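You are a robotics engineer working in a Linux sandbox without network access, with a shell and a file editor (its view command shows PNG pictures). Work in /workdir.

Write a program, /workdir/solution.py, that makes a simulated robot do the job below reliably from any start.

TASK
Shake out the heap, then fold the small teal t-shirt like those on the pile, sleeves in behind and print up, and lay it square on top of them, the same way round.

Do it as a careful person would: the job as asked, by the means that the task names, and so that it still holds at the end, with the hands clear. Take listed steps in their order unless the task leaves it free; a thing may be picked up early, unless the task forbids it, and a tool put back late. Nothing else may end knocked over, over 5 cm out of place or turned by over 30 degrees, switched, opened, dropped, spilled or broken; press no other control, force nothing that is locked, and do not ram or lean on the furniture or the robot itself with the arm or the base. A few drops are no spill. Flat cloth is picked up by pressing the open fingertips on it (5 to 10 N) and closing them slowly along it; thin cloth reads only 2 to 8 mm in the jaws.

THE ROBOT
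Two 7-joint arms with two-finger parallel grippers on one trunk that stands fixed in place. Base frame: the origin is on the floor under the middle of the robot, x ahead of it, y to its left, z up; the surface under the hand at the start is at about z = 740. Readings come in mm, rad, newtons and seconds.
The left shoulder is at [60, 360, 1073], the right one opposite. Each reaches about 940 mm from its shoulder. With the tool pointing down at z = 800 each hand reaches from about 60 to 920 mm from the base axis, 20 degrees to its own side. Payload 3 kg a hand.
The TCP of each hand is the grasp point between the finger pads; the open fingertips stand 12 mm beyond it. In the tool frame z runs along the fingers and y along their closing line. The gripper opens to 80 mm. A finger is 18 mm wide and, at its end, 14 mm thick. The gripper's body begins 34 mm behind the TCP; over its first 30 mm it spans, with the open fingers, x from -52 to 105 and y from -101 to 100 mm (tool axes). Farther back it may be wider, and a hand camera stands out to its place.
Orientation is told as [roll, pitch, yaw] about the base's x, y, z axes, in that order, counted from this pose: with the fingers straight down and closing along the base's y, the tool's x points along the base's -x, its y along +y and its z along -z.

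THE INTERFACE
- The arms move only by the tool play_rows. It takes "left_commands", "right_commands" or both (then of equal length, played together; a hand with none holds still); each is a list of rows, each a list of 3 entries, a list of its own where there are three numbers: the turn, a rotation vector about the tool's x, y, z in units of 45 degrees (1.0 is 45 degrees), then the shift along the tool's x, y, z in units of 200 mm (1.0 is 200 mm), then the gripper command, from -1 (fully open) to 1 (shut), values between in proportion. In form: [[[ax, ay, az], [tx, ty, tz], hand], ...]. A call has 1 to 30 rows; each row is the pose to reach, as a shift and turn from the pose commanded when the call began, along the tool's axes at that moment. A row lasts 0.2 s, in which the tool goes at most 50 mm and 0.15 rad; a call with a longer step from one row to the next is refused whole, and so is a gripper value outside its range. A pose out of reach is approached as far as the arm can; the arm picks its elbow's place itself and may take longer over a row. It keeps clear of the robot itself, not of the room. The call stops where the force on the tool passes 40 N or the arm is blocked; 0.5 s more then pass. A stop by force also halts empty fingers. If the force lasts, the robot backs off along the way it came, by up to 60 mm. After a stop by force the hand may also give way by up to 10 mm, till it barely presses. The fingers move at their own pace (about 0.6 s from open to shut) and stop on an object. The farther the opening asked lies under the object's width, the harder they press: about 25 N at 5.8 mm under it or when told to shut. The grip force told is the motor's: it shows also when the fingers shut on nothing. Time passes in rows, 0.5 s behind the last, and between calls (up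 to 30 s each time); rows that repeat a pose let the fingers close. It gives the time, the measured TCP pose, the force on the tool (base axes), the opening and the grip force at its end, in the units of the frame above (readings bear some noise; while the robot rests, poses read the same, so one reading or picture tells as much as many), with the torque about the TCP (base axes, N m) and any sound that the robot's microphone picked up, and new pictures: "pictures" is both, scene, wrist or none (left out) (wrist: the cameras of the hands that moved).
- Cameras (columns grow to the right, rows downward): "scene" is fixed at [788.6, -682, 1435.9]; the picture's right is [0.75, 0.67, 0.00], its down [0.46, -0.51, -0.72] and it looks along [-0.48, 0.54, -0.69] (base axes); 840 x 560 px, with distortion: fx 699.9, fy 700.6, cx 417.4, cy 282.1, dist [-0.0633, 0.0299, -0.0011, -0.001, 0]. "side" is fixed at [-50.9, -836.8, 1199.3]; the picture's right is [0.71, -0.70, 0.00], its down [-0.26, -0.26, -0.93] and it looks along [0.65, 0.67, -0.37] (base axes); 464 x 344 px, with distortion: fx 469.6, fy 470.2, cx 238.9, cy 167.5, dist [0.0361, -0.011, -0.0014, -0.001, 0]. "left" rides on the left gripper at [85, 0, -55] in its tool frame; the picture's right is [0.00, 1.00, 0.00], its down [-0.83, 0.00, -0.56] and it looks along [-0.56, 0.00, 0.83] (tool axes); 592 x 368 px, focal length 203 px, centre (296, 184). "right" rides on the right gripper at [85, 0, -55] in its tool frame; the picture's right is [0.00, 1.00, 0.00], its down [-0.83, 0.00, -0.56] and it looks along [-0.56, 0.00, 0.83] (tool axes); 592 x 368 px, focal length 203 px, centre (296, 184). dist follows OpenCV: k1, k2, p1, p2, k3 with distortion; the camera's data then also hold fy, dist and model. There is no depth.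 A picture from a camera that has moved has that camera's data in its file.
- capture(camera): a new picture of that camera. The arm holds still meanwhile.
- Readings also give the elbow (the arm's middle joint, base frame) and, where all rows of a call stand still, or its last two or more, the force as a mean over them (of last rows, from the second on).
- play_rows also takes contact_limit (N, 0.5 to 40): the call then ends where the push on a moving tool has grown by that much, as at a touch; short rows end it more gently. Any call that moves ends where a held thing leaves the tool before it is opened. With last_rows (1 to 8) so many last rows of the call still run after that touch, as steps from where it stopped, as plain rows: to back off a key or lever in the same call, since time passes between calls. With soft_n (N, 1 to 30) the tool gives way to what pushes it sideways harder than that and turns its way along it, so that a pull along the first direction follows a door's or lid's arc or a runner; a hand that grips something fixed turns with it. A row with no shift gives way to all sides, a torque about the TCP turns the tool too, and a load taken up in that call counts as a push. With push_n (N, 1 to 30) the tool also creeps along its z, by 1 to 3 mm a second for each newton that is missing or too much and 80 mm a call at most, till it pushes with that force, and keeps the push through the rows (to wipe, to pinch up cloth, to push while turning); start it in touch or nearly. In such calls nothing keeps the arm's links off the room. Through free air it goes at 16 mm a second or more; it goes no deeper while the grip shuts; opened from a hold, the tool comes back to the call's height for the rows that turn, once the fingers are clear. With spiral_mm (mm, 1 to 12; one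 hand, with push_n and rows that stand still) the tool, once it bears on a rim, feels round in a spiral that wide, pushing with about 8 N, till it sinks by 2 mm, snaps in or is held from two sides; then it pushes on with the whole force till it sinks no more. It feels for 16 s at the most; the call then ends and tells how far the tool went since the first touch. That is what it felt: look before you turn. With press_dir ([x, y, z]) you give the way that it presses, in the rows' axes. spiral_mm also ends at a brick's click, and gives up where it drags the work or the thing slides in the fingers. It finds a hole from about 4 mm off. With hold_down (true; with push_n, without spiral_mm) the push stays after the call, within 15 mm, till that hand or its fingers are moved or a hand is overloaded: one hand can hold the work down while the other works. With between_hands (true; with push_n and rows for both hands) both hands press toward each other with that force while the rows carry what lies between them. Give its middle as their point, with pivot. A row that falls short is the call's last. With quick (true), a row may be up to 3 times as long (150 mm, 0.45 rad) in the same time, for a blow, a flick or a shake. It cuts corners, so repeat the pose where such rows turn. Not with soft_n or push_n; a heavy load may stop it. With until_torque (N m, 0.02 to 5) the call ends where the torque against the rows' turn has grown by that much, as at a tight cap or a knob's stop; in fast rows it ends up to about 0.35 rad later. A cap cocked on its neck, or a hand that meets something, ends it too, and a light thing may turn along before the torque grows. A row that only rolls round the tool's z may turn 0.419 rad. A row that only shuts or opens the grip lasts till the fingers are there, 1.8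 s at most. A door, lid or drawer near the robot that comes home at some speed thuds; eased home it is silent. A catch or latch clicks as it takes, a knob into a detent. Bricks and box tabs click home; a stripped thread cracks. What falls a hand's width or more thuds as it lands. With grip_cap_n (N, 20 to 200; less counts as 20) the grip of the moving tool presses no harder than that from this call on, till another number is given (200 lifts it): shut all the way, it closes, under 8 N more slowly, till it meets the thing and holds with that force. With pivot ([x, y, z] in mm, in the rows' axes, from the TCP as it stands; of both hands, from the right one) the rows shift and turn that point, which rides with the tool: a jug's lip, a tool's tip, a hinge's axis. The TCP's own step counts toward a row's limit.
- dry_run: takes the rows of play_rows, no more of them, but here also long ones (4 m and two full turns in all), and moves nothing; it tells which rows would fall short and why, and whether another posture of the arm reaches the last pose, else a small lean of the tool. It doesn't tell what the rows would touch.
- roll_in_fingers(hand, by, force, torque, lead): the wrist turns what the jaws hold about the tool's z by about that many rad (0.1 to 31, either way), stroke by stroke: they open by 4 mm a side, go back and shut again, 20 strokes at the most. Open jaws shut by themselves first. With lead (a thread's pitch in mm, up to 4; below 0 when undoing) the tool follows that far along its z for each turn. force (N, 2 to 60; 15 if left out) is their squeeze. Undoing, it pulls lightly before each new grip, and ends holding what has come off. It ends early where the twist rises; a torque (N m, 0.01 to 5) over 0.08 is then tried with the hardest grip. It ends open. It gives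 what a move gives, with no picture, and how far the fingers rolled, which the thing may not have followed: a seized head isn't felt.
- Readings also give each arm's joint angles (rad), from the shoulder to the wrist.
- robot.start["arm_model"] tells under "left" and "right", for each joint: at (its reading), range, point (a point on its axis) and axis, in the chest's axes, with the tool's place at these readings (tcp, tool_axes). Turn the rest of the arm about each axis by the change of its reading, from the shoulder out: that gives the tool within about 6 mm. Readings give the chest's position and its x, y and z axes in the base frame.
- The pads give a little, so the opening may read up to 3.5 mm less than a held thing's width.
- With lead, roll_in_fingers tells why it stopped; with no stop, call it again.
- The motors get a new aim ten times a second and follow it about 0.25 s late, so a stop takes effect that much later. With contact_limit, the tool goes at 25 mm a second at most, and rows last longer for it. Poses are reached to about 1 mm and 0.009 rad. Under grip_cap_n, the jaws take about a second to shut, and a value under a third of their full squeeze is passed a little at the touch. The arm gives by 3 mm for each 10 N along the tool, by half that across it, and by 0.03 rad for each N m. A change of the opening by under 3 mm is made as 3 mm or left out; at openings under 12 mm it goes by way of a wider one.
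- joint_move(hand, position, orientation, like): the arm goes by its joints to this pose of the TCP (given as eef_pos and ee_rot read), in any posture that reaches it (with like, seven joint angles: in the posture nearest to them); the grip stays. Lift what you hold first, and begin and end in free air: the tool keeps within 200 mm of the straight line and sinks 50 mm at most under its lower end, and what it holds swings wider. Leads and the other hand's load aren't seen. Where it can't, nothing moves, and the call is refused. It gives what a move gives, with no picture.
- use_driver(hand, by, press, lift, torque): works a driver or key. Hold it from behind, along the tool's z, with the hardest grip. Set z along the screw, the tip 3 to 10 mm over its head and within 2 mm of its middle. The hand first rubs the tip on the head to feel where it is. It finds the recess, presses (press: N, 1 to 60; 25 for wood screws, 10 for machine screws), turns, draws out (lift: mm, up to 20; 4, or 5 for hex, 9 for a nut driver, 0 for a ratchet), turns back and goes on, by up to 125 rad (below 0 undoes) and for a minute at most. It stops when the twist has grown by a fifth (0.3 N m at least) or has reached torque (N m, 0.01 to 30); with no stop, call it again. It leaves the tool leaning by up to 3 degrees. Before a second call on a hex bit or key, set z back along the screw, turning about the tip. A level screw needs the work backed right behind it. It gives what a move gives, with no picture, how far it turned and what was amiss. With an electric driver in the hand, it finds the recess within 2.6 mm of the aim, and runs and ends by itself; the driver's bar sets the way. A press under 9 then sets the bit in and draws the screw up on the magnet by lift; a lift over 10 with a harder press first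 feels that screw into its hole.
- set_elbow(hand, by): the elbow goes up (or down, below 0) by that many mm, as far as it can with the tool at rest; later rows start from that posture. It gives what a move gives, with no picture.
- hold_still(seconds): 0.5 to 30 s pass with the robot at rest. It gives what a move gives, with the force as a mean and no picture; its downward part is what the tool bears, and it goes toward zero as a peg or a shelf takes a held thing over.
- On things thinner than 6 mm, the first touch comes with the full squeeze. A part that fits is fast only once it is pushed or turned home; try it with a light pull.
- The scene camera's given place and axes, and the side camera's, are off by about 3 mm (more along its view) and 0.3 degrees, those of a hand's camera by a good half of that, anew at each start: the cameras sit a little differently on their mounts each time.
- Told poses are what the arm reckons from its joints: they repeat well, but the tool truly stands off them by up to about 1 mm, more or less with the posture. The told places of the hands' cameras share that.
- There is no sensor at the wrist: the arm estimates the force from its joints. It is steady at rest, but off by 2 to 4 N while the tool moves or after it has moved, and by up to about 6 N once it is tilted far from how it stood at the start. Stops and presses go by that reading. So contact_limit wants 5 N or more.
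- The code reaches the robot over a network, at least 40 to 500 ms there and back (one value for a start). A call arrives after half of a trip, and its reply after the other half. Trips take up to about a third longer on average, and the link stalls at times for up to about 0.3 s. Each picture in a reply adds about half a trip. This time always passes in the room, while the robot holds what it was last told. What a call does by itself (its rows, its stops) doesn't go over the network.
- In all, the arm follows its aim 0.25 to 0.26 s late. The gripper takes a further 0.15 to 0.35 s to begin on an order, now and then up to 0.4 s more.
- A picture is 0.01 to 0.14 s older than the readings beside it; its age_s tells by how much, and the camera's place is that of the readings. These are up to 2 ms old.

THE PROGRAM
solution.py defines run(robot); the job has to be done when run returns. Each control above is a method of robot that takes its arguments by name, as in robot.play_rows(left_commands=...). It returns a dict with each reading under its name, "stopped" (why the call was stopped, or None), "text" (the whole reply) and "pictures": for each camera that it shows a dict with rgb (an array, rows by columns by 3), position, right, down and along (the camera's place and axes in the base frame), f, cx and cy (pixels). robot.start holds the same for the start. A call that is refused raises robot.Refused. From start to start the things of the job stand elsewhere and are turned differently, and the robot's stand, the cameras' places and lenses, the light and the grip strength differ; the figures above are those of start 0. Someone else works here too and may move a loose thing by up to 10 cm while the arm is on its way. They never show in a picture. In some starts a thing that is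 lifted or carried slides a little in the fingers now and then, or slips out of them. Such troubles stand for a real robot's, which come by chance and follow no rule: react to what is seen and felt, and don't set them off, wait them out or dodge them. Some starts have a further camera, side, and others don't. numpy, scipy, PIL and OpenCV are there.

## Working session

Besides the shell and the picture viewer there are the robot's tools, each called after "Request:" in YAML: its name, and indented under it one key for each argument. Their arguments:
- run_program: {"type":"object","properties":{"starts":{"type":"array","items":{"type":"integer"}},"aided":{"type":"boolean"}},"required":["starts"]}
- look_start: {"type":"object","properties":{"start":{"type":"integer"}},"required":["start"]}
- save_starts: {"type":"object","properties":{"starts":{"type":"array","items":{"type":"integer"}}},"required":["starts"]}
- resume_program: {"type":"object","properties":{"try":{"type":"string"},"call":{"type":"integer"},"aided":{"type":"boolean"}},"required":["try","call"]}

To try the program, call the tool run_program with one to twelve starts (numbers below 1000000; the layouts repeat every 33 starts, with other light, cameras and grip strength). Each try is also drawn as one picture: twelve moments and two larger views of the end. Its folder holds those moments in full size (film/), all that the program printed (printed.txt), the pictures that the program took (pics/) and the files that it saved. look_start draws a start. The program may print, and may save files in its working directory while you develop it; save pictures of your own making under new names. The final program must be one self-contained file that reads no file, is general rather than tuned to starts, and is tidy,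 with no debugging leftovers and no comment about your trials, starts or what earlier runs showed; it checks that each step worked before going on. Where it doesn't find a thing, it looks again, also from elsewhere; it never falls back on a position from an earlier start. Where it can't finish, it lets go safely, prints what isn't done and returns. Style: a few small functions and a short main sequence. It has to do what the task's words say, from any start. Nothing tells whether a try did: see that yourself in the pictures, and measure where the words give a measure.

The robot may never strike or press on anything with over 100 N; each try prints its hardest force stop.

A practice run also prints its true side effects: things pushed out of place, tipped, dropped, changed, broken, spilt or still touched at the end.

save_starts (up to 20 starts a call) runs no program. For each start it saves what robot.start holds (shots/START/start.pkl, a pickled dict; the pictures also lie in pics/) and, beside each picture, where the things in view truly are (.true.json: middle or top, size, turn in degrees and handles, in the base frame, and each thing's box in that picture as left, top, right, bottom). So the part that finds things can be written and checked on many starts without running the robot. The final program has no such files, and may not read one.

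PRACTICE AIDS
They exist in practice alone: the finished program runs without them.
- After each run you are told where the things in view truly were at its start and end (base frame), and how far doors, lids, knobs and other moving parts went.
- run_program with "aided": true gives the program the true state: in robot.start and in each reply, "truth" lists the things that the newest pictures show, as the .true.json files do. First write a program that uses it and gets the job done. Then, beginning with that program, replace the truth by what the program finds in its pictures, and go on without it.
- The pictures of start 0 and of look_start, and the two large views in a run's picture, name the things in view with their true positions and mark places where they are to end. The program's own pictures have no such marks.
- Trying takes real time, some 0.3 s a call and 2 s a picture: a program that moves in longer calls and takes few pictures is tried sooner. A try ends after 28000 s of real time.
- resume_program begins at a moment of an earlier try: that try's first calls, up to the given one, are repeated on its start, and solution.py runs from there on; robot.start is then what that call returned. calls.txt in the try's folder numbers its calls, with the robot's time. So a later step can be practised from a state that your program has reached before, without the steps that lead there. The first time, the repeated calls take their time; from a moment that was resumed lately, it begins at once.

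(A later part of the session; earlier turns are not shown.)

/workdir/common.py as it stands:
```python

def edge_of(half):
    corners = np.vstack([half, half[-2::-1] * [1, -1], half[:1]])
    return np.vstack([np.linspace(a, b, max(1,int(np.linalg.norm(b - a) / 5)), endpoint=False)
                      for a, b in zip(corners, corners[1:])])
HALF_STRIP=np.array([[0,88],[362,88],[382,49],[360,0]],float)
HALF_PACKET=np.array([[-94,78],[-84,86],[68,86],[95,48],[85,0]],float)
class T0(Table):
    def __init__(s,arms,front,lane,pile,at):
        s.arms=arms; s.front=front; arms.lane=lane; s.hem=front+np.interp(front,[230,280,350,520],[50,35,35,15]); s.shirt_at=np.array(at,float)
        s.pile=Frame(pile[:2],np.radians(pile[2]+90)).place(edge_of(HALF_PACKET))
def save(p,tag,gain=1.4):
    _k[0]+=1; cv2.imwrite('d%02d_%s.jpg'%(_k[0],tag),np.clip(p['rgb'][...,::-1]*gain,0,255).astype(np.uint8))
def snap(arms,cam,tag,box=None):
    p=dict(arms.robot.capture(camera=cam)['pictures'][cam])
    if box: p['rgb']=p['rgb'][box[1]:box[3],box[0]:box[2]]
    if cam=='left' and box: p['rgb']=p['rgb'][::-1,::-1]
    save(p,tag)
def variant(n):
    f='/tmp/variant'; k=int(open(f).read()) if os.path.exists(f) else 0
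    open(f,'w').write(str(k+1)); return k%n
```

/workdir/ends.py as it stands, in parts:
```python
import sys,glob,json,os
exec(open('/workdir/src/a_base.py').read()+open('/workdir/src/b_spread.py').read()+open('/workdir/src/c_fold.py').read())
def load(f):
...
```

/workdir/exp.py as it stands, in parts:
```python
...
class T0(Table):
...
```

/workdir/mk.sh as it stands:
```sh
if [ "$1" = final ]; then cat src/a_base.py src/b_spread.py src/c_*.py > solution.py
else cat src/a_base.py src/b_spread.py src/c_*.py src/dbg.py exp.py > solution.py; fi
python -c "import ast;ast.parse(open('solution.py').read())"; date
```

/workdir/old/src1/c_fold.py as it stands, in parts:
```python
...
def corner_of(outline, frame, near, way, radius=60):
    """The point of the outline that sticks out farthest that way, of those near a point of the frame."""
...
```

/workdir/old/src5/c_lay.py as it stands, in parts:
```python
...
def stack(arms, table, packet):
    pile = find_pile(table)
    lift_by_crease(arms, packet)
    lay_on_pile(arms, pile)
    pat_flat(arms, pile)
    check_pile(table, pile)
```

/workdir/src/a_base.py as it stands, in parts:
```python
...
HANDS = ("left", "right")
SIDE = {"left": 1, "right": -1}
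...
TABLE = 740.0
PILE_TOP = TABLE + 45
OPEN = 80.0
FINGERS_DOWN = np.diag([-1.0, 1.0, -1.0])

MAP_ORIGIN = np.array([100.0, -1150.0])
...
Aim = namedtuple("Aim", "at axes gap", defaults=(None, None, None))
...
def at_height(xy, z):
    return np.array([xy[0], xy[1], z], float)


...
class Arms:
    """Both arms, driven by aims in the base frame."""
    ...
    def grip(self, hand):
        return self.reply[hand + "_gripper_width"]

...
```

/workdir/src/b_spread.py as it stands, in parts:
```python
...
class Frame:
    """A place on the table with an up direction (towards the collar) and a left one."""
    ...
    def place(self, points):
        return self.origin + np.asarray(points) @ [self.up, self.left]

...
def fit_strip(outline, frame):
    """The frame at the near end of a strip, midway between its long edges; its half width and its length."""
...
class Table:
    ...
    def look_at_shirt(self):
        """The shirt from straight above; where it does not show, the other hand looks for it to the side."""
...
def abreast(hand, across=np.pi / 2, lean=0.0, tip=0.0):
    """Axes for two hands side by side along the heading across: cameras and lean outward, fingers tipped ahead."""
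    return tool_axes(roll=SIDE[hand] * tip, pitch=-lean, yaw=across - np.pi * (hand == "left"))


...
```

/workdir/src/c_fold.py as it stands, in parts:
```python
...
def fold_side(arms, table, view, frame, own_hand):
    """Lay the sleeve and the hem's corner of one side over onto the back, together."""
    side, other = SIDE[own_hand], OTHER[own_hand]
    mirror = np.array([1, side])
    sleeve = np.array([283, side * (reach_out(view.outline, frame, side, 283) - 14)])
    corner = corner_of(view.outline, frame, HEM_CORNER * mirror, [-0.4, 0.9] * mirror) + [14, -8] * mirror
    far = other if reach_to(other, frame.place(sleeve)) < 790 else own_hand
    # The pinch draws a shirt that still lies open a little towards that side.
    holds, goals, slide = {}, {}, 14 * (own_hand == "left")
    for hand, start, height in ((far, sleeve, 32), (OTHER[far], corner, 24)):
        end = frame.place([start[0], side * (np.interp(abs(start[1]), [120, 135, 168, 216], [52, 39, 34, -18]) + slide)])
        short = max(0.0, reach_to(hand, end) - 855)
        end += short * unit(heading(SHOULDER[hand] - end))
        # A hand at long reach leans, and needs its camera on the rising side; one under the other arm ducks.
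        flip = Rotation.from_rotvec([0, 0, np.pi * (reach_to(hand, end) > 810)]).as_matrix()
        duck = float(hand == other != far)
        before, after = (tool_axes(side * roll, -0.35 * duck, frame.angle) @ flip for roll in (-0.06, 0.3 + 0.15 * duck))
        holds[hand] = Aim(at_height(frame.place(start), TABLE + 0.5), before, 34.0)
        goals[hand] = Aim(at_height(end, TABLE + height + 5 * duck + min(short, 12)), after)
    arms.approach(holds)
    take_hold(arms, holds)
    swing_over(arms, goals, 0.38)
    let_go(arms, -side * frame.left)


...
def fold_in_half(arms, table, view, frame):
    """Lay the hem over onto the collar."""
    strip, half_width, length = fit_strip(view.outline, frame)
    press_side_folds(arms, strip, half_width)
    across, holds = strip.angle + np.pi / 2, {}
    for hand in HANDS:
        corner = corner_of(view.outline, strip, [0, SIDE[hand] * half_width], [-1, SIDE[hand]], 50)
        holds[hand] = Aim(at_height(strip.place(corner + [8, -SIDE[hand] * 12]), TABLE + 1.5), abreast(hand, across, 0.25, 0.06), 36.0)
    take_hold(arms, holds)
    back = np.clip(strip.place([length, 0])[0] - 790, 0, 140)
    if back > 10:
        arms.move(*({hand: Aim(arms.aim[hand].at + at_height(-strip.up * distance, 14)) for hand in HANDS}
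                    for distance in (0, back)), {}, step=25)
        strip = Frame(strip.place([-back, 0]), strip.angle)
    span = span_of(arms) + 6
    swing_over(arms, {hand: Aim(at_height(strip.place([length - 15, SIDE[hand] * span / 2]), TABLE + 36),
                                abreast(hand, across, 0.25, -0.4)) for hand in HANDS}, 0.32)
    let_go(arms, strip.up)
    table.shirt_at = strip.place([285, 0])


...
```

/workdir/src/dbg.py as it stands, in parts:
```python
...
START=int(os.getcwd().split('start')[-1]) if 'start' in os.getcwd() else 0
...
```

View /workdir/tmp/b.png

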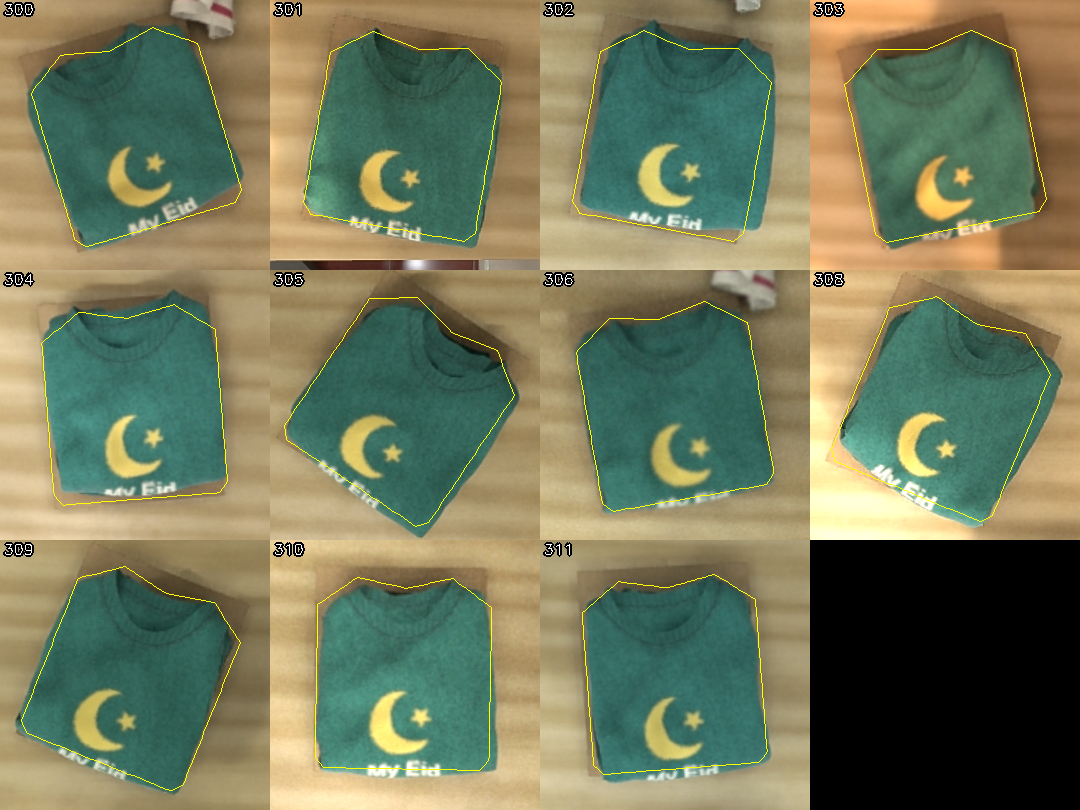

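View /workdir/tmp/a.png

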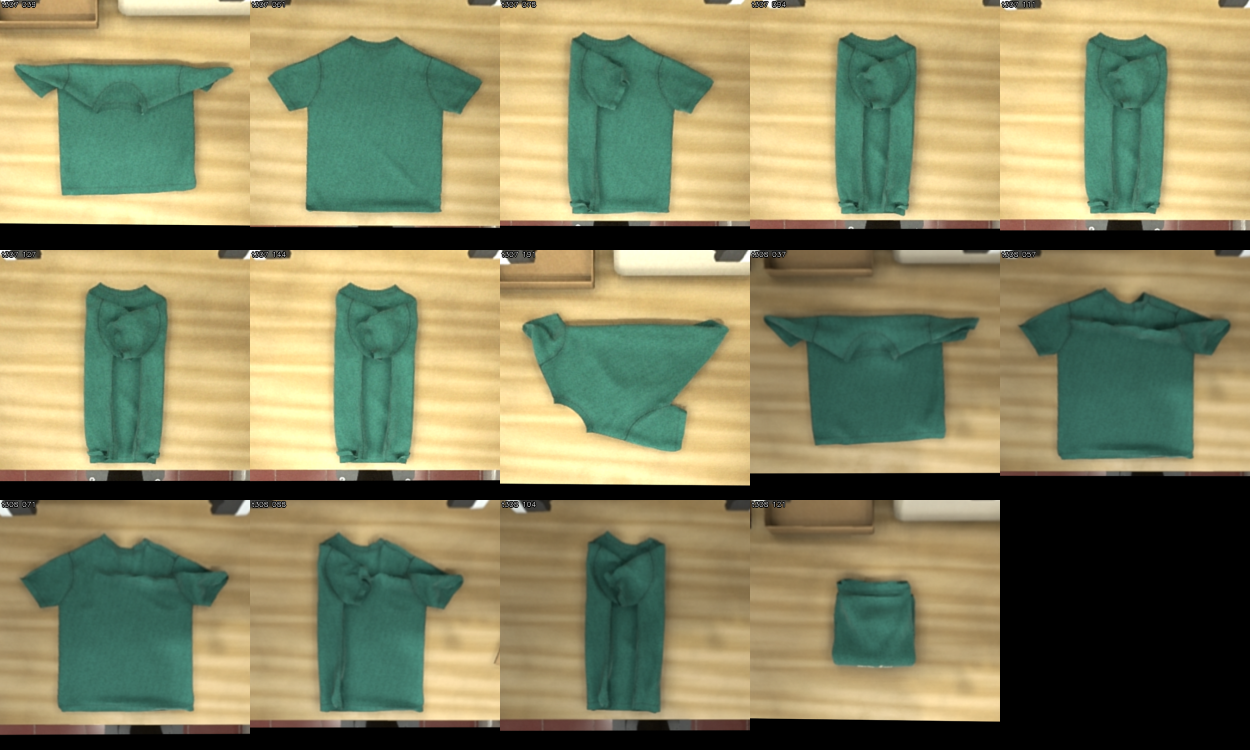

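```bash
cd /workdir && sed -n 70,96p runs/090_start307/calls.txt | tr '\n' ';'; (cat common.py; cat <<'EOF'

@guarded
def run(robot):
    arms = Arms(robot)
    table = T0(arms,230,0,(517,-422,-87),(470,0))
    view=table.look_at_shirt()
    strip,hw,L=fit_strip(view.outline,Frame([280,0],0)); print(strip.origin,strip.angle,hw,L)
    global take_hold
    th=take_hold
    def take_hold(arms,holds,**k):
        print({h:a.at.round() for h,a in holds.items()}); th(arms,holds,**k); print([arms.grip(h) for h in HANDS])
    fold_in_half(arms,table,view,strip)
EOF
) > exp.py; sh mk.sh
```

```text
70 177.3 s capture;71 181.8 s joint_move;72 185.0 s joint_move;73 186.7 s play_rows;74 193.5 s play_rows;75 195.4 s play_rows;76 196.5 s play_rows;77 198.3 s play_rows;78 200.9 s joint_move;79 202.1 s play_rows;80 203.9 s play_rows;81 206.5 s joint_move;82 209.7 s joint_move;83 211.9 s play_rows;84 212.3 s capture;85 216.8 s joint_move;86 219.9 s joint_move;87 221.8 s play_rows;88 228.5 s play_rows;89 230.3 s play_rows;90 231.5 s play_rows;91 233.3 s play_rows;92 235.8 s joint_move;93 236.9 s play_rows;94 238.9 s play_rows;95 241.2 s joint_move;96 244.6 s joint_move;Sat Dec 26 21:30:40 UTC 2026
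```

Request:
resume_program:
  try: "090_start307"
  call: 69

```text
start 307: the program ran to its end; ended at 210 s after 12 calls; force stops 0; side effects: none; picture: runs/091_start307/film.png
truly, at the start (base frame, mm): small teal t-shirt middle [446.0, -111.0, 774.0], its own corners (two of the hem, then the upper outer ends) [[546.0, -90.0, 743.0], [454.0, -77.0, 741.0], [385.0, -32.0, 744.0], [469.0, -210.0, 741.0]], the middle of its top edge [347.0, -142.0, 751.0], 23% lying open; folded teal t-shirt middle [517.0, -422.0, 774.0], turned -87.0 degrees; folded teal t-shirt middle [523.0, -417.0, 754.0], turned -90.0 degrees; shirt board middle [522.0, -418.0, 742.0], turned -89.0 degrees
truly, at the end (base frame, mm): small teal t-shirt middle [578.0, -3.0, 753.0], its own corners (two of the hem, then the upper outer ends) [[687.0, -36.0, 742.0], [684.0, 14.0, 742.0], [585.0, -29.0, 755.0], [589.0, 34.0, 753.0]], the middle of its top edge [662.0, 9.0, 742.0], 27% lying open; gift tray middle [922.0, 165.0, 755.0], turned -90.0 degrees; cream basket middle [932.0, -145.0, 785.0], turned -90.0 degrees; folded teal t-shirt middle [523.0, -417.0, 754.0], turned -90.0 degrees; folded teal t-shirt middle [517.0, -422.0, 774.0], turned -87.0 degrees; wooden greeting tag middle [824.0, 415.0, 769.0], turned -90.0 degrees; shirt board middle [522.0, -418.0, 742.0], turned -89.0 degrees; posy block middle [912.0, 415.0, 766.0], turned -90.0 degrees; flowered tea towel middle [854.0, -491.0, 760.0], its own corners [[974.0, -494.0, 741.0], [892.0, -439.0, 741.0], [737.0, -539.0, 741.0], [823.0, -438.0, 769.0]], 17% lying open; posy board middle [922.0, 415.0, 756.0], turned -90.0 degrees
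[295.56217652  -1.03662545] -0.025235026640333905 84.0 387.2282350349929
{'left': array([307.,  53., 742.]), 'right': array([302., -56., 742.])}
[2.3, 2.9]
```

```bash
cd /workdir && python - <<'EOF'
p='src/c_fold.py'; s=open(p).read()
s=s.replace("[120, 135, 168, 216], [52, 39, 34, -18]","[120, 135, 168, 216], [55, 43, 36, -13]")
s=s.replace('''        corner = corner_of(view.outline, strip, [0, SIDE[hand] * half_width], [-1, SIDE[hand]], 50)
        holds[hand] = Aim(at_height(strip.place(corner + [8, -SIDE[hand] * 12]), TABLE + 1.5), abreast(hand, across, 0.25, 0.06), 36.0)
''','''        up, out = corner_of(view.outline, strip, [0, SIDE[hand] * half_width], [-1, SIDE[hand]], 50)
        spot = strip.place([up + 8, SIDE[hand] * max(abs(out) - 12, CLOSEST / 2)])
        holds[hand] = Aim(at_height(spot, TABLE + 1.5), abreast(hand, across, 0.28, 0.06), 36.0)
''')
s=s.replace("abreast(hand, across, 0.25, -0.4))","abreast(hand, across, 0.28, -0.4))")
open(p,'w').write(s)
p='src/a_base.py'; s=open(p).read()
s=s.replace("OPEN = 80.0\n","OPEN = 80.0\nCLOSEST = 128.0  # the least span of two hands that lean away from each other\n")
open(p,'w').write(s)
EOF
grep -o '"name": "small teal[^}]*' shots/14/pics/000_scene.true.json | cut -c1-400
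cat > exp.py <<'EOF'

import inspect
_run=run
FAULT={400:('shake',0.5,'right'),401:('swing_over',0.3,'left'),402:('swing_over',0.7,'right'),403:('draw_out_by_hem',0.7,'left'),404:('lift_by_crease',0.3,'right'),405:('half',0.35,'left'),406:('half',0.75,'right')}
_S=Setback
class Setback(Exception):
    def __init__(s,m): super().__init__(m); print('setback',m[:90],[f.function for f in inspect.stack()[1:5]])
@guarded
def run(robot):
    name,share,hand=FAULT[START]; real=robot.r.play_rows; done=[]
    class R:
        start=robot.start; Refused=robot.Refused
        def __getattr__(s,k): return getattr(robot,k)
        def play_rows(s,**a):
            st=[f.function for f in inspect.stack()[1:5]]
            hit=(st[1]==name) or (name=='half' and st[1:3]==['swing_over','fold_in_half'])
            rows=a.get(hand+'_commands')
            if hit and not done and rows and rows[0][2]==1:
                done.append(1); k=int(len(rows)*share); print('FAULT',name,k,len(rows),robot.n)
                for r in rows[k:k+3]: r[2]=0.5
                o=robot.play_rows(**a); print(o['stopped'],o[hand+'_gripper_width']); return o
            return robot.play_rows(**a)
    _run(R())
EOF
sh mk.sh
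```

```text
"name": "small teal t-shirt", "centre": [566.0, -187.0, 774.0], "corners": [[469.0, -230.0, 743.0], [599.0, -298.0, 759.0], [654.0, -127.0, 749.0], [507.0, -102.0, 755.0]], "top_z": 856.0, "own_corners": [[664.0, -159.0, 743.0], [572.0, -152.0, 741.0], [500.0, -112.0, 744.0], [598.0, -283.0, 746.0]], "lies_open": 0.23, "neck": [470.0, -224.0, 751.0], "box": [379, 394, 565, 573]
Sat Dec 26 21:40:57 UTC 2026
```

Request:
run_program:
  starts: [400,401,402,403,404,405,406]

```text
start 400: the program ran to its end; ended at 319 s after 148 calls; force stops 0; side effects: none; picture: runs/092_start400/film.png
truly, at the start (base frame, mm): small teal t-shirt middle [726.0, -239.0, 774.0], its own corners (two of the hem, then the upper outer ends) [[824.0, -214.0, 743.0], [732.0, -204.0, 741.0], [661.0, -163.0, 744.0], [753.0, -337.0, 741.0]], the middle of its top edge [628.0, -273.0, 751.0], 23% lying open; folded teal t-shirt middle [632.0, -471.0, 774.0], turned -98.0 degrees; folded teal t-shirt middle [637.0, -467.0, 754.0], turned -101.0 degrees; shirt board middle [638.0, -469.0, 742.0], turned -100.0 degrees
truly, at the end (base frame, mm): small teal t-shirt middle [628.0, -473.0, 797.0], its own corners (two of the hem, then the upper outer ends) [[738.0, -435.0, 787.0], [699.0, -526.0, 786.0], [635.0, -451.0, 799.0], [628.0, -517.0, 793.0]], the middle of its top edge [716.0, -494.0, 790.0], 27% lying open; folded teal t-shirt middle [633.0, -472.0, 774.0], turned -98.0 degrees; folded teal t-shirt middle [637.0, -468.0, 754.0], turned -101.0 degrees; shirt board middle [638.0, -469.0, 742.0], turned -100.0 degrees
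FAULT shake 3 6 20
None 20.1
setback the shirt does not lie flat ['spread_out', 'fold_onto_pile', 'run', 'run']

start 401: the program ran to its end; ended at 373 s after 152 calls; force stops 0; side effects: none; picture: runs/092_start401/film.png
truly, at the start (base frame, mm): small teal t-shirt middle [572.0, -291.0, 774.0], its own corners (two of the hem, then the upper outer ends) [[672.0, -272.0, 743.0], [581.0, -257.0, 741.0], [513.0, -211.0, 744.0], [593.0, -391.0, 741.0]], the middle of its top edge [473.0, -320.0, 751.0], 23% lying open; folded teal t-shirt middle [626.0, -581.0, 774.0], turned -99.0 degrees; folded teal t-shirt middle [631.0, -577.0, 754.0], turned -102.0 degrees; shirt board middle [631.0, -579.0, 742.0], turned -100.0 degrees
truly, at the end (base frame, mm): small teal t-shirt middle [623.0, -582.0, 796.0], its own corners (two of the hem, then the upper outer ends) [[734.0, -566.0, 789.0], [695.0, -692.0, 778.0], [604.0, -604.0, 797.0], [613.0, -607.0, 790.0]], the middle of its top edge [695.0, -604.0, 803.0], 29% lying open; folded teal t-shirt middle [626.0, -582.0, 774.0], turned -99.0 degrees; folded teal t-shirt middle [631.0, -578.0, 754.0], turned -102.0 degrees; shirt board middle [632.0, -579.0, 742.0], turned -100.0 degrees
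FAULT swing_over 3 10 60
None 0.0

start 402: the program ran to its end; ended at 260 s after 119 calls; force stops 0; side effects: none; picture: runs/092_start402/film.png
truly, at the start (base frame, mm): small teal t-shirt middle [497.0, -69.0, 774.0], its own corners (two of the hem, then the upper outer ends) [[592.0, -32.0, 743.0], [500.0, -34.0, 741.0], [424.0, -1.0, 744.0], [536.0, -163.0, 741.0]], the middle of its top edge [405.0, -115.0, 751.0], 23% lying open; folded teal t-shirt middle [402.0, -331.0, 774.0], turned -76.0 degrees; folded teal t-shirt middle [406.0, -321.0, 754.0], turned -79.0 degrees; shirt board middle [406.0, -326.0, 742.0], turned -77.0 degrees
truly, at the end (base frame, mm): small teal t-shirt middle [378.0, -338.0, 795.0], its own corners (two of the hem, then the upper outer ends) [[473.0, -272.0, 792.0], [491.0, -394.0, 793.0], [378.0, -310.0, 794.0], [386.0, -374.0, 790.0]], the middle of its top edge [474.0, -324.0, 792.0], 29% lying open; folded teal t-shirt middle [404.0, -331.0, 774.0], turned -76.0 degrees; folded teal t-shirt middle [408.0, -321.0, 754.0], turned -78.0 degrees; shirt board middle [408.0, -326.0, 742.0], turned -77.0 degrees
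FAULT swing_over 7 10 49
None 20.4

start 403: the program ran to its end; ended at 349 s after 165 calls; force stops 0; side effects: none; picture: runs/092_start403/film.png
truly, at the start (base frame, mm): small teal t-shirt middle [688.0, -91.0, 774.0], its own corners (two of the hem, then the upper outer ends) [[787.0, -65.0, 743.0], [695.0, -56.0, 741.0], [624.0, -15.0, 744.0], [716.0, -188.0, 745.0]], the middle of its top edge [591.0, -126.0, 751.0], 23% lying open; folded teal t-shirt middle [602.0, -294.0, 774.0], turned -84.0 degrees; folded teal t-shirt middle [608.0, -286.0, 754.0], turned -87.0 degrees; shirt board middle [607.0, -290.0, 742.0], turned -85.0 degrees
truly, at the end (base frame, mm): small teal t-shirt middle [586.0, -305.0, 797.0], its own corners (two of the hem, then the upper outer ends) [[675.0, -273.0, 790.0], [681.0, -351.0, 792.0], [607.0, -274.0, 807.0], [597.0, -332.0, 790.0]], the middle of its top edge [688.0, -302.0, 786.0], 28% lying open; folded teal t-shirt middle [603.0, -294.0, 774.0], turned -84.0 degrees; folded teal t-shirt middle [608.0, -286.0, 754.0], turned -87.0 degrees; shirt board middle [607.0, -290.0, 742.0], turned -85.0 degrees
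FAULT draw_out_by_hem 10 15 34
None 0.0
setback the cloth slipped out of the left hand ['check_hold', 'draw_out_by_hem', 'spread_out', 'fold_onto_pile']

start 404: the program ran to its end; ended at 318 s after 153 calls; force stops 0; side effects: none; picture: runs/092_start404/film.png
truly, at the start (base frame, mm): small teal t-shirt middle [468.0, -481.0, 774.0], its own corners (two of the hem, then the upper outer ends) [[564.0, -445.0, 743.0], [471.0, -446.0, 741.0], [396.0, -412.0, 744.0], [506.0, -575.0, 741.0]], the middle of its top edge [376.0, -526.0, 751.0], 23% lying open; folded teal t-shirt middle [424.0, -776.0, 774.0], turned -122.0 degrees; folded teal t-shirt middle [426.0, -772.0, 754.0], turned -125.0 degrees; shirt board middle [431.0, -776.0, 742.0], turned -124.0 degrees
truly, at the end (base frame, mm): small teal t-shirt middle [581.0, -94.0, 753.0], its own corners (two of the hem, then the upper outer ends) [[499.0, -30.0, 746.0], [597.0, 100.0, 742.0], [451.0, -73.0, 744.0], [602.0, -277.0, 746.0]], the middle of its top edge [590.0, -230.0, 753.0], 49% lying open; folded teal t-shirt middle [424.0, -776.0, 774.0], turned -122.0 degrees; folded teal t-shirt middle [426.0, -772.0, 754.0], turned -125.0 degrees; shirt board middle [431.0, -776.0, 742.0], turned -124.0 degrees
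FAULT lift_by_crease 2 9 91
None 0.0
setback the cloth slipped out of the right hand ['check_hold', 'lift_by_crease', 'fold_onto_pile', 'run']
setback the shirt does not lie flat ['spread_out', 'fold_onto_pile', 'run', 'run']
setback the shirt does not lie flat ['spread_out', 'fold_onto_pile', 'run', 'run']
Not done: the shirt is not neatly folded on the pile, as the shirt does not lie flat.

start 405: the program ran to its end; ended at 262 s after 120 calls; force stops 0; side effects: none; picture: runs/092_start405/film.png
truly, at the start (base frame, mm): small teal t-shirt middle [493.0, -446.0, 774.0], its own corners (two of the hem, then the upper outer ends) [[588.0, -407.0, 743.0], [495.0, -410.0, 741.0], [419.0, -379.0, 744.0], [534.0, -539.0, 741.0]], the middle of its top edge [402.0, -493.0, 751.0], 23% lying open; folded teal t-shirt middle [606.0, -715.0, 774.0], turned -79.0 degrees; folded teal t-shirt middle [611.0, -706.0, 754.0], turned -82.0 degrees
truly, at the end (base frame, mm): small teal t-shirt middle [639.0, -711.0, 796.0], its own corners (two of the hem, then the upper outer ends) [[654.0, -614.0, 771.0], [571.0, -757.0, 786.0], [709.0, -748.0, 787.0], [734.0, -666.0, 748.0]], the middle of its top edge [691.0, -698.0, 788.0], 28% lying open; folded teal t-shirt middle [607.0, -716.0, 774.0], turned -79.0 degrees; folded teal t-shirt middle [611.0, -706.0, 754.0], turned -82.0 degrees; shirt board middle [611.0, -711.0, 742.0], turned -80.0 degrees
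FAULT half 4 14 76
None 0.0
setback the shirt does not lie square on the pile ['square_up', 'run', 'run', 'run']
Not done: the shirt is not neatly folded on the pile, as the shirt does not lie square on the pile.

start 406: the program ran to its end; ended at 250 s after 120 calls; force stops 0; side effects: none; picture: runs/092_start406/film.png
truly, at the start (base frame, mm): small teal t-shirt middle [446.0, -111.0, 774.0], its own corners (two of the hem, then the upper outer ends) [[546.0, -90.0, 743.0], [454.0, -77.0, 741.0], [385.0, -32.0, 744.0], [469.0, -210.0, 741.0]], the middle of its top edge [347.0, -141.0, 751.0], 23% lying open; folded teal t-shirt middle [517.0, -422.0, 774.0], turned -87.0 degrees; folded teal t-shirt middle [523.0, -417.0, 754.0], turned -90.0 degrees; shirt board middle [522.0, -418.0, 742.0], turned -89.0 degrees
truly, at the end (base frame, mm): small teal t-shirt middle [501.0, -426.0, 795.0], its own corners (two of the hem, then the upper outer ends) [[586.0, -370.0, 793.0], [593.0, -466.0, 793.0], [520.0, -396.0, 796.0], [511.0, -461.0, 794.0]], the middle of its top edge [609.0, -431.0, 787.0], 30% lying open; folded teal t-shirt middle [518.0, -422.0, 774.0], turned -87.0 degrees; folded teal t-shirt middle [523.0, -417.0, 754.0], turned -90.0 degrees; shirt board middle [522.0, -418.0, 742.0], turned -89.0 degrees
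FAULT half 10 14 76
None 0.0
```

```bash
cd /workdir && cat mk.sh && wc -l src/*.py && cat src/a_base.py
```

```text
if [ "$1" = final ]; then cat src/a_base.py src/b_spread.py src/c_*.py > solution.py
else cat src/a_base.py src/b_spread.py src/c_*.py src/dbg.py exp.py > solution.py; fi
python -c "import ast;ast.parse(open('solution.py').read())"; date
  301 src/a_base.py
  406 src/b_spread.py
  102 src/c_fold.py
  116 src/c_lay.py
   39 src/dbg.py
  964 total
"""Shake out a t-shirt, fold it and lay it on the pile. Lengths are in mm, angles in rad."""
from collections import namedtuple
from functools import partial

import cv2
import numpy as np
from scipy.spatial import cKDTree
from scipy.spatial.transform import Rotation

HANDS = ("left", "right")
SIDE = {"left": 1, "right": -1}
OTHER = {"left": "right", "right": "left"}
SHOULDER = {"left": np.array([60.0, 360.0]), "right": np.array([60.0, -360.0])}
SHOULDER_Z = 1073.0
TABLE = 740.0
PILE_TOP = TABLE + 45
OPEN = 80.0
CLOSEST = 128.0  # the least span of two hands that lean away from each other
FINGERS_DOWN = np.diag([-1.0, 1.0, -1.0])

MAP_ORIGIN = np.array([100.0, -1150.0])
MAP_SIZE = (1050, 1750)
FINGER_IN_VIEW = np.array([[164, 224], [228, 224], [228, 300], [187, 368], [40, 368]])

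# Half the flat shirt as (up from the hem, out from the middle).
HEM_CORNER, ARMPIT, CUFF, SLEEVE_TIP, SHOULDER_SEAM, COLLAR_TIP, NAPE = HALF_SHIRT = np.array(
    [[0, 144], [232, 147], [222, 183], [287, 230], [348, 118], [382, 49], [360, 0]], float)
# Half a folded shirt as (up from its centre, out from the middle).
HALF_FOLDED = np.array([[-95, 78], [-85, 87], [68, 87], [96, 48], [86, 0]], float)
FOLD_LINE = 88.0

Aim = namedtuple("Aim", "at axes gap", defaults=(None, None, None))
View = namedtuple("View", "outline picture")


class Setback(Exception):
    """A step did not come out as it should."""


# ---------------------------------------------------------------- geometry

def unit(angle):
    return np.array([np.cos(angle), np.sin(angle)])


def heading(vector):
    return np.arctan2(vector[1], vector[0])


def wrapped(angle):
    return (angle + np.pi) % (2 * np.pi) - np.pi


def at_height(xy, z):
    return np.array([xy[0], xy[1], z], float)


def tool_axes(roll=0.0, pitch=0.0, yaw=0.0):
    return Rotation.from_euler("xyz", [roll, pitch, yaw]).as_matrix() @ FINGERS_DOWN


def tool_angles(axes):
    return Rotation.from_matrix(axes @ FINGERS_DOWN).as_euler("xyz")


def turn_between(axes, other):
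    return Rotation.from_matrix(axes.T @ other).as_rotvec()


def partway(axes, other, share):
    return axes @ Rotation.from_rotvec(turn_between(axes, other) * share).as_matrix()


def within_reach(hand, at, axes):
    """The axes, leaned no more than it takes for the wrist to be neither too near nor too far."""
    out = at - at_height(SHOULDER[hand], SHOULDER_Z)
    hinge = np.array([out[1], -out[0], 0]) / np.linalg.norm(out[:2])
    options = []
    for lean in np.linspace(-0.6, 0.6, 61):
        leaned = Rotation.from_rotvec(hinge * lean).as_matrix() @ axes
        flange = out - 207 * leaned[:, 2]
        along = flange @ leaned[:, 2]
        wrist = np.hypot(along, np.linalg.norm(flange - along * leaned[:, 2]) - 88)
        options.append((max(wrist - 702, 212 - wrist, 0) + abs(lean), lean, leaned))
    return min(options)[2]


def reach_to(hand, xy):
    return np.linalg.norm(xy[:2] - SHOULDER[hand])


def with_room(hand, at):
    """The point, moved ahead if it lies so near the trunk or the shoulder that the arm cannot fold up enough."""
    return at + [max(340 - reach_to(hand, at), 330 - at[0], 0), 0, 0]


def tip_drop(axes, gap):
    """How far the lowest fingertip lies under the TCP."""
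    return np.abs(axes[2]) @ [7, gap / 2 + 7, 12]


# ---------------------------------------------------------------- the arms

class Arms:
    """Both arms, driven by aims in the base frame."""

    def __init__(self, robot):
        self.robot, self.reply, self.aim = robot, robot.start, {}
        self.lane = 0.0  # the y of the middle of the place where the shirt is worked on
        for hand in HANDS:
            gap = self.grip(hand)
            self.adopt(hand, min(gap, OPEN) if gap > 15 else 0.0)

    def adopt(self, hand, gap):
        """Take the measured pose as the one that the next rows start from."""
        self.aim[hand] = Aim(np.array(self.reply[hand + "_eef_pos"], float),
                             tool_axes(*self.reply[hand + "_ee_rot"]), gap)

    def grip(self, hand):
        return self.reply[hand + "_gripper_width"]

    def rows(self, stages, step):
        """Cut the way through the stages into rows, each a dict of aims."""
        now = {hand: self.aim[hand] for hand in HANDS if any(hand in stage for stage in stages)}
        rows = []
        for stage in stages:
            goal = {hand: Aim(*(old if new is None else new for old, new in zip(aim, stage.get(hand, Aim()))))
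                    for hand, aim in now.items()}
            for hand in stage:
                goal[hand] = goal[hand]._replace(axes=within_reach(hand, goal[hand].at, goal[hand].axes))
            count = int(np.ceil(max(max(np.linalg.norm(goal[hand].at - aim.at) / step,
                                        np.linalg.norm(turn_between(aim.axes, goal[hand].axes)) / 0.14, 1)
                                    for hand, aim in now.items())))
            rows += [{hand: Aim(aim.at + (goal[hand].at - aim.at) * share,
                                partway(aim.axes, goal[hand].axes, share), goal[hand].gap)
                      for hand, aim in now.items()} for share in np.arange(1, count + 1) / count]
            now = goal
        return rows

    def command(self, hand, aim):
        start = self.aim[hand]
        return [(turn_between(start.axes, aim.axes) / (np.pi / 4)).tolist(),
                (start.axes.T @ (aim.at - start.at) / 200).tolist(), float(1 - aim.gap / 40)]

    def move(self, *stages, step=45.0, **options):
        """Go through the stages, each a dict from hand to Aim; an empty one waits for a row."""
        rows = self.rows(stages, step)
        feeling = "push_n" in options or "contact_limit" in options
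        for first in range(0, len(rows), 30):
            part = rows[first:first + 30]
            commands = {hand + "_commands": [self.command(hand, row[hand]) for row in part] for hand in part[0]}
            self.reply = self.robot.play_rows(**commands, **options)
            stopped = self.reply["stopped"]
            miss = max(np.linalg.norm(aim.at - self.reply[hand + "_eef_pos"]) for hand, aim in part[-1].items())
            self.aim.update(part[-1])
            if stopped or feeling or miss > 12:
                for hand, aim in part[-1].items():
                    self.adopt(hand, aim.gap)
            if miss > 30 and not feeling and "left the tool" not in (stopped or ""):
                raise Setback(stopped or "a hand did not get where it should")
            if stopped:
                return

    def travel(self, hand, at, axes):
        """Move through free air, arriving with the elbow up."""
        out = at[:2] - SHOULDER[hand]
        bend, angles = (np.linalg.norm(out) - 480) / 330, tool_angles(within_reach(hand, at, axes))
        twist = wrapped(SIDE[hand] * (angles[2] - heading(out)) + np.pi / 4) - np.pi / 4
        like = [-SIDE[hand] * heading(out), bend, 0, 2.3 - bend, 0, 1, twist]
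        for clearance in (95, 200, 300):
            if self.aim[hand].at[2] < TABLE + clearance:
                self.back_off(hand, TABLE + clearance + 20)
            try:
                self.reply = self.robot.joint_move(hand=hand, position=[float(v) for v in at],
                                                   orientation=angles.tolist(), like=[float(v) for v in like])
            except self.robot.Refused:
                continue
            self.adopt(hand, self.aim[hand].gap)
            if not self.reply["stopped"]:
                return
        raise Setback(f"the {hand} hand cannot go where it should")

    def back_off(self, hand, z):
        """Lift the hand, then move it to its own side and set it upright."""
        at, axes, _ = self.aim[hand]
        aside = with_room(hand, at_height(at, z) + [0, SIDE[hand] * 110 * (SIDE[hand] * (at[1] - self.lane) < 250), 0])
        self.move({hand: Aim(at + [0, 0, 30])}, {hand: Aim(aside, tool_axes(yaw=tool_angles(axes)[2]))})

    def approach(self, aims, z=820.0):
        """Bring both hands over their aims, each from its own side."""
        for hand in sorted(aims, key=lambda hand: -self.aim[hand].at[2]):
            x, y = aims[hand].at[:2]
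            wide = SIDE[hand] * max(SIDE[hand] * (y - self.lane), 210) + self.lane
            self.travel(hand, with_room(hand, np.array([x, wide, z + 60])), aims[hand].axes)
        self.move({hand: Aim(at_height(aim.at, z), aim.axes) for hand, aim in aims.items()})

    def park(self, hand):
        spot = np.array([400.0, self.lane + SIDE[hand] * 430.0, 1030.0])
        if np.linalg.norm(self.aim[hand].at - spot) > 20:
            self.travel(hand, spot, tool_axes())

    def picture(self, hand):
        if self.aim[hand].gap < OPEN:
            self.move({hand: Aim(gap=OPEN)})
        return self.robot.capture(camera=hand)["pictures"][hand]

    def look_down(self, hand, xy, z=1090.0):
        """A picture with the spot xy under the camera, or as nearly so as the arm reaches."""
        out = np.asarray(xy) + [60, 0] - SHOULDER[hand]
        short = out * max(0, 1 - 690 / np.linalg.norm(out))
        self.travel(hand, at_height(SHOULDER[hand] + out - short, z), tool_axes(pitch=0.35 - np.arctan(short[0] / 380)))
        return self.picture(hand)


# ---------------------------------------------------------------- seeing

def from_above(picture, image, z):
    """An image of the camera drawn onto the level plane at z: x by columns, y by rows, 1 mm a pixel."""
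    lens = np.array([[picture["f"], 0, picture["cx"]], [0, picture["f"], picture["cy"]], [0, 0, 1]])
    axes = np.array([picture["right"], picture["down"], picture["along"]])
    plane = np.column_stack([[1, 0, 0], [0, 1, 0], at_height(MAP_ORIGIN, z) - picture["position"]])
    return cv2.warpPerspective(image, lens @ axes @ plane, MAP_SIZE, flags=cv2.INTER_LINEAR | cv2.WARP_INVERSE_MAP)


def colour_lead(picture, strong, weak):
    """By what share one colour channel leads another, pixel by pixel."""
    rgb = cv2.GaussianBlur(picture["rgb"].astype(np.float32), (0, 0), 0.7)
    return (rgb[..., strong] - rgb[..., weak]) / (rgb[..., strong] + rgb[..., weak] + 20)


def clear_view(picture):
    """The part of a hand's picture that its open fingers leave free."""
    free = np.zeros(picture["rgb"].shape[:2], np.uint8)
    free[2:325, 2:-2] = 1
    mirrored = FINGER_IN_VIEW * [-1, 1] + [free.shape[1], 0]
    return cv2.fillPoly(free, [FINGER_IN_VIEW, mirrored], 0)


def contours(mask, least_area=3000):
    found, _ = cv2.findContours(mask.astype(np.uint8), cv2.RETR_EXTERNAL, cv2.CHAIN_APPROX_NONE)
    return [contour for contour in found if cv2.contourArea(contour) > least_area]


def cloth_map(pictures, z=TABLE + 4):
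    """Where teal things are at height z, less whatever any of the pictures shows to be bare."""
    cloth, bare = np.zeros(MAP_SIZE[::-1], bool), np.zeros(MAP_SIZE[::-1], bool)
    for picture in pictures:
        seen = from_above(picture, clear_view(picture), z) > 0
        lead = from_above(picture, colour_lead(picture, 1, 0), z) * seen
        teal = cv2.morphologyEx((lead > 0.07).astype(np.uint8), cv2.MORPH_CLOSE, disc(4))
        solid = [contour for contour in contours(teal, 300) if cloth_colour(lead, contour)]
        teal = cv2.drawContours(np.zeros_like(teal), solid, -1, 1, cv2.FILLED) > 0
        cloth |= teal
        bare |= seen & ~teal
    return cv2.morphologyEx((cloth & ~bare).astype(np.uint8), cv2.MORPH_OPEN, disc(1))


def disc(radius):
    return cv2.getStructuringElement(cv2.MORPH_ELLIPSE, (2 * radius + 1, 2 * radius + 1))


def outlines(mask):
    return [contour[:, 0] + MAP_ORIGIN for contour in contours(mask)]


def filled(outline):
    return cv2.fillPoly(np.zeros(MAP_SIZE[::-1], np.uint8), [np.int32(outline - MAP_ORIGIN)], 1)


def value_at(image, point):
    column, row = np.int32(point - MAP_ORIGIN)
    return image[row, column]


def cloth_colour(lead, contour):
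    x, y, width, height = cv2.boundingRect(contour)
    return np.mean(lead[y:y + height, x:x + width] > 0.15) > 0.1


def table_front(picture):
    """The x of the table's near edge: where the picture turns most sharply to the yellow of wood."""
    x, y = np.int32(picture["position"][:2] - MAP_ORIGIN)
    first = max(x - 190, 0)
    rgb = picture["rgb"].astype(np.float32)
    yellow = from_above(picture, rgb[..., 1] - 0.8 * rgb[..., 2], TABLE)[y - 100:y + 100, first:x + 400]
    rise = np.convolve(np.percentile(yellow, 60, axis=0), [1] * 12 + [-1] * 12, "valid")
    return MAP_ORIGIN[0] + first + 12 + np.argmax(rise)


def middle_of(outline):
    moments = cv2.moments(outline.astype(np.float32))
    return np.array([moments["m10"], moments["m01"]]) / moments["m00"]


def area_of(outline):
    return cv2.contourArea(outline.astype(np.float32))


def squareness(outline):
    """The share that an outline fills of the smallest rectangle round it."""
    return area_of(outline) / np.prod(cv2.minAreaRect(outline.astype(np.float32))[1])
```

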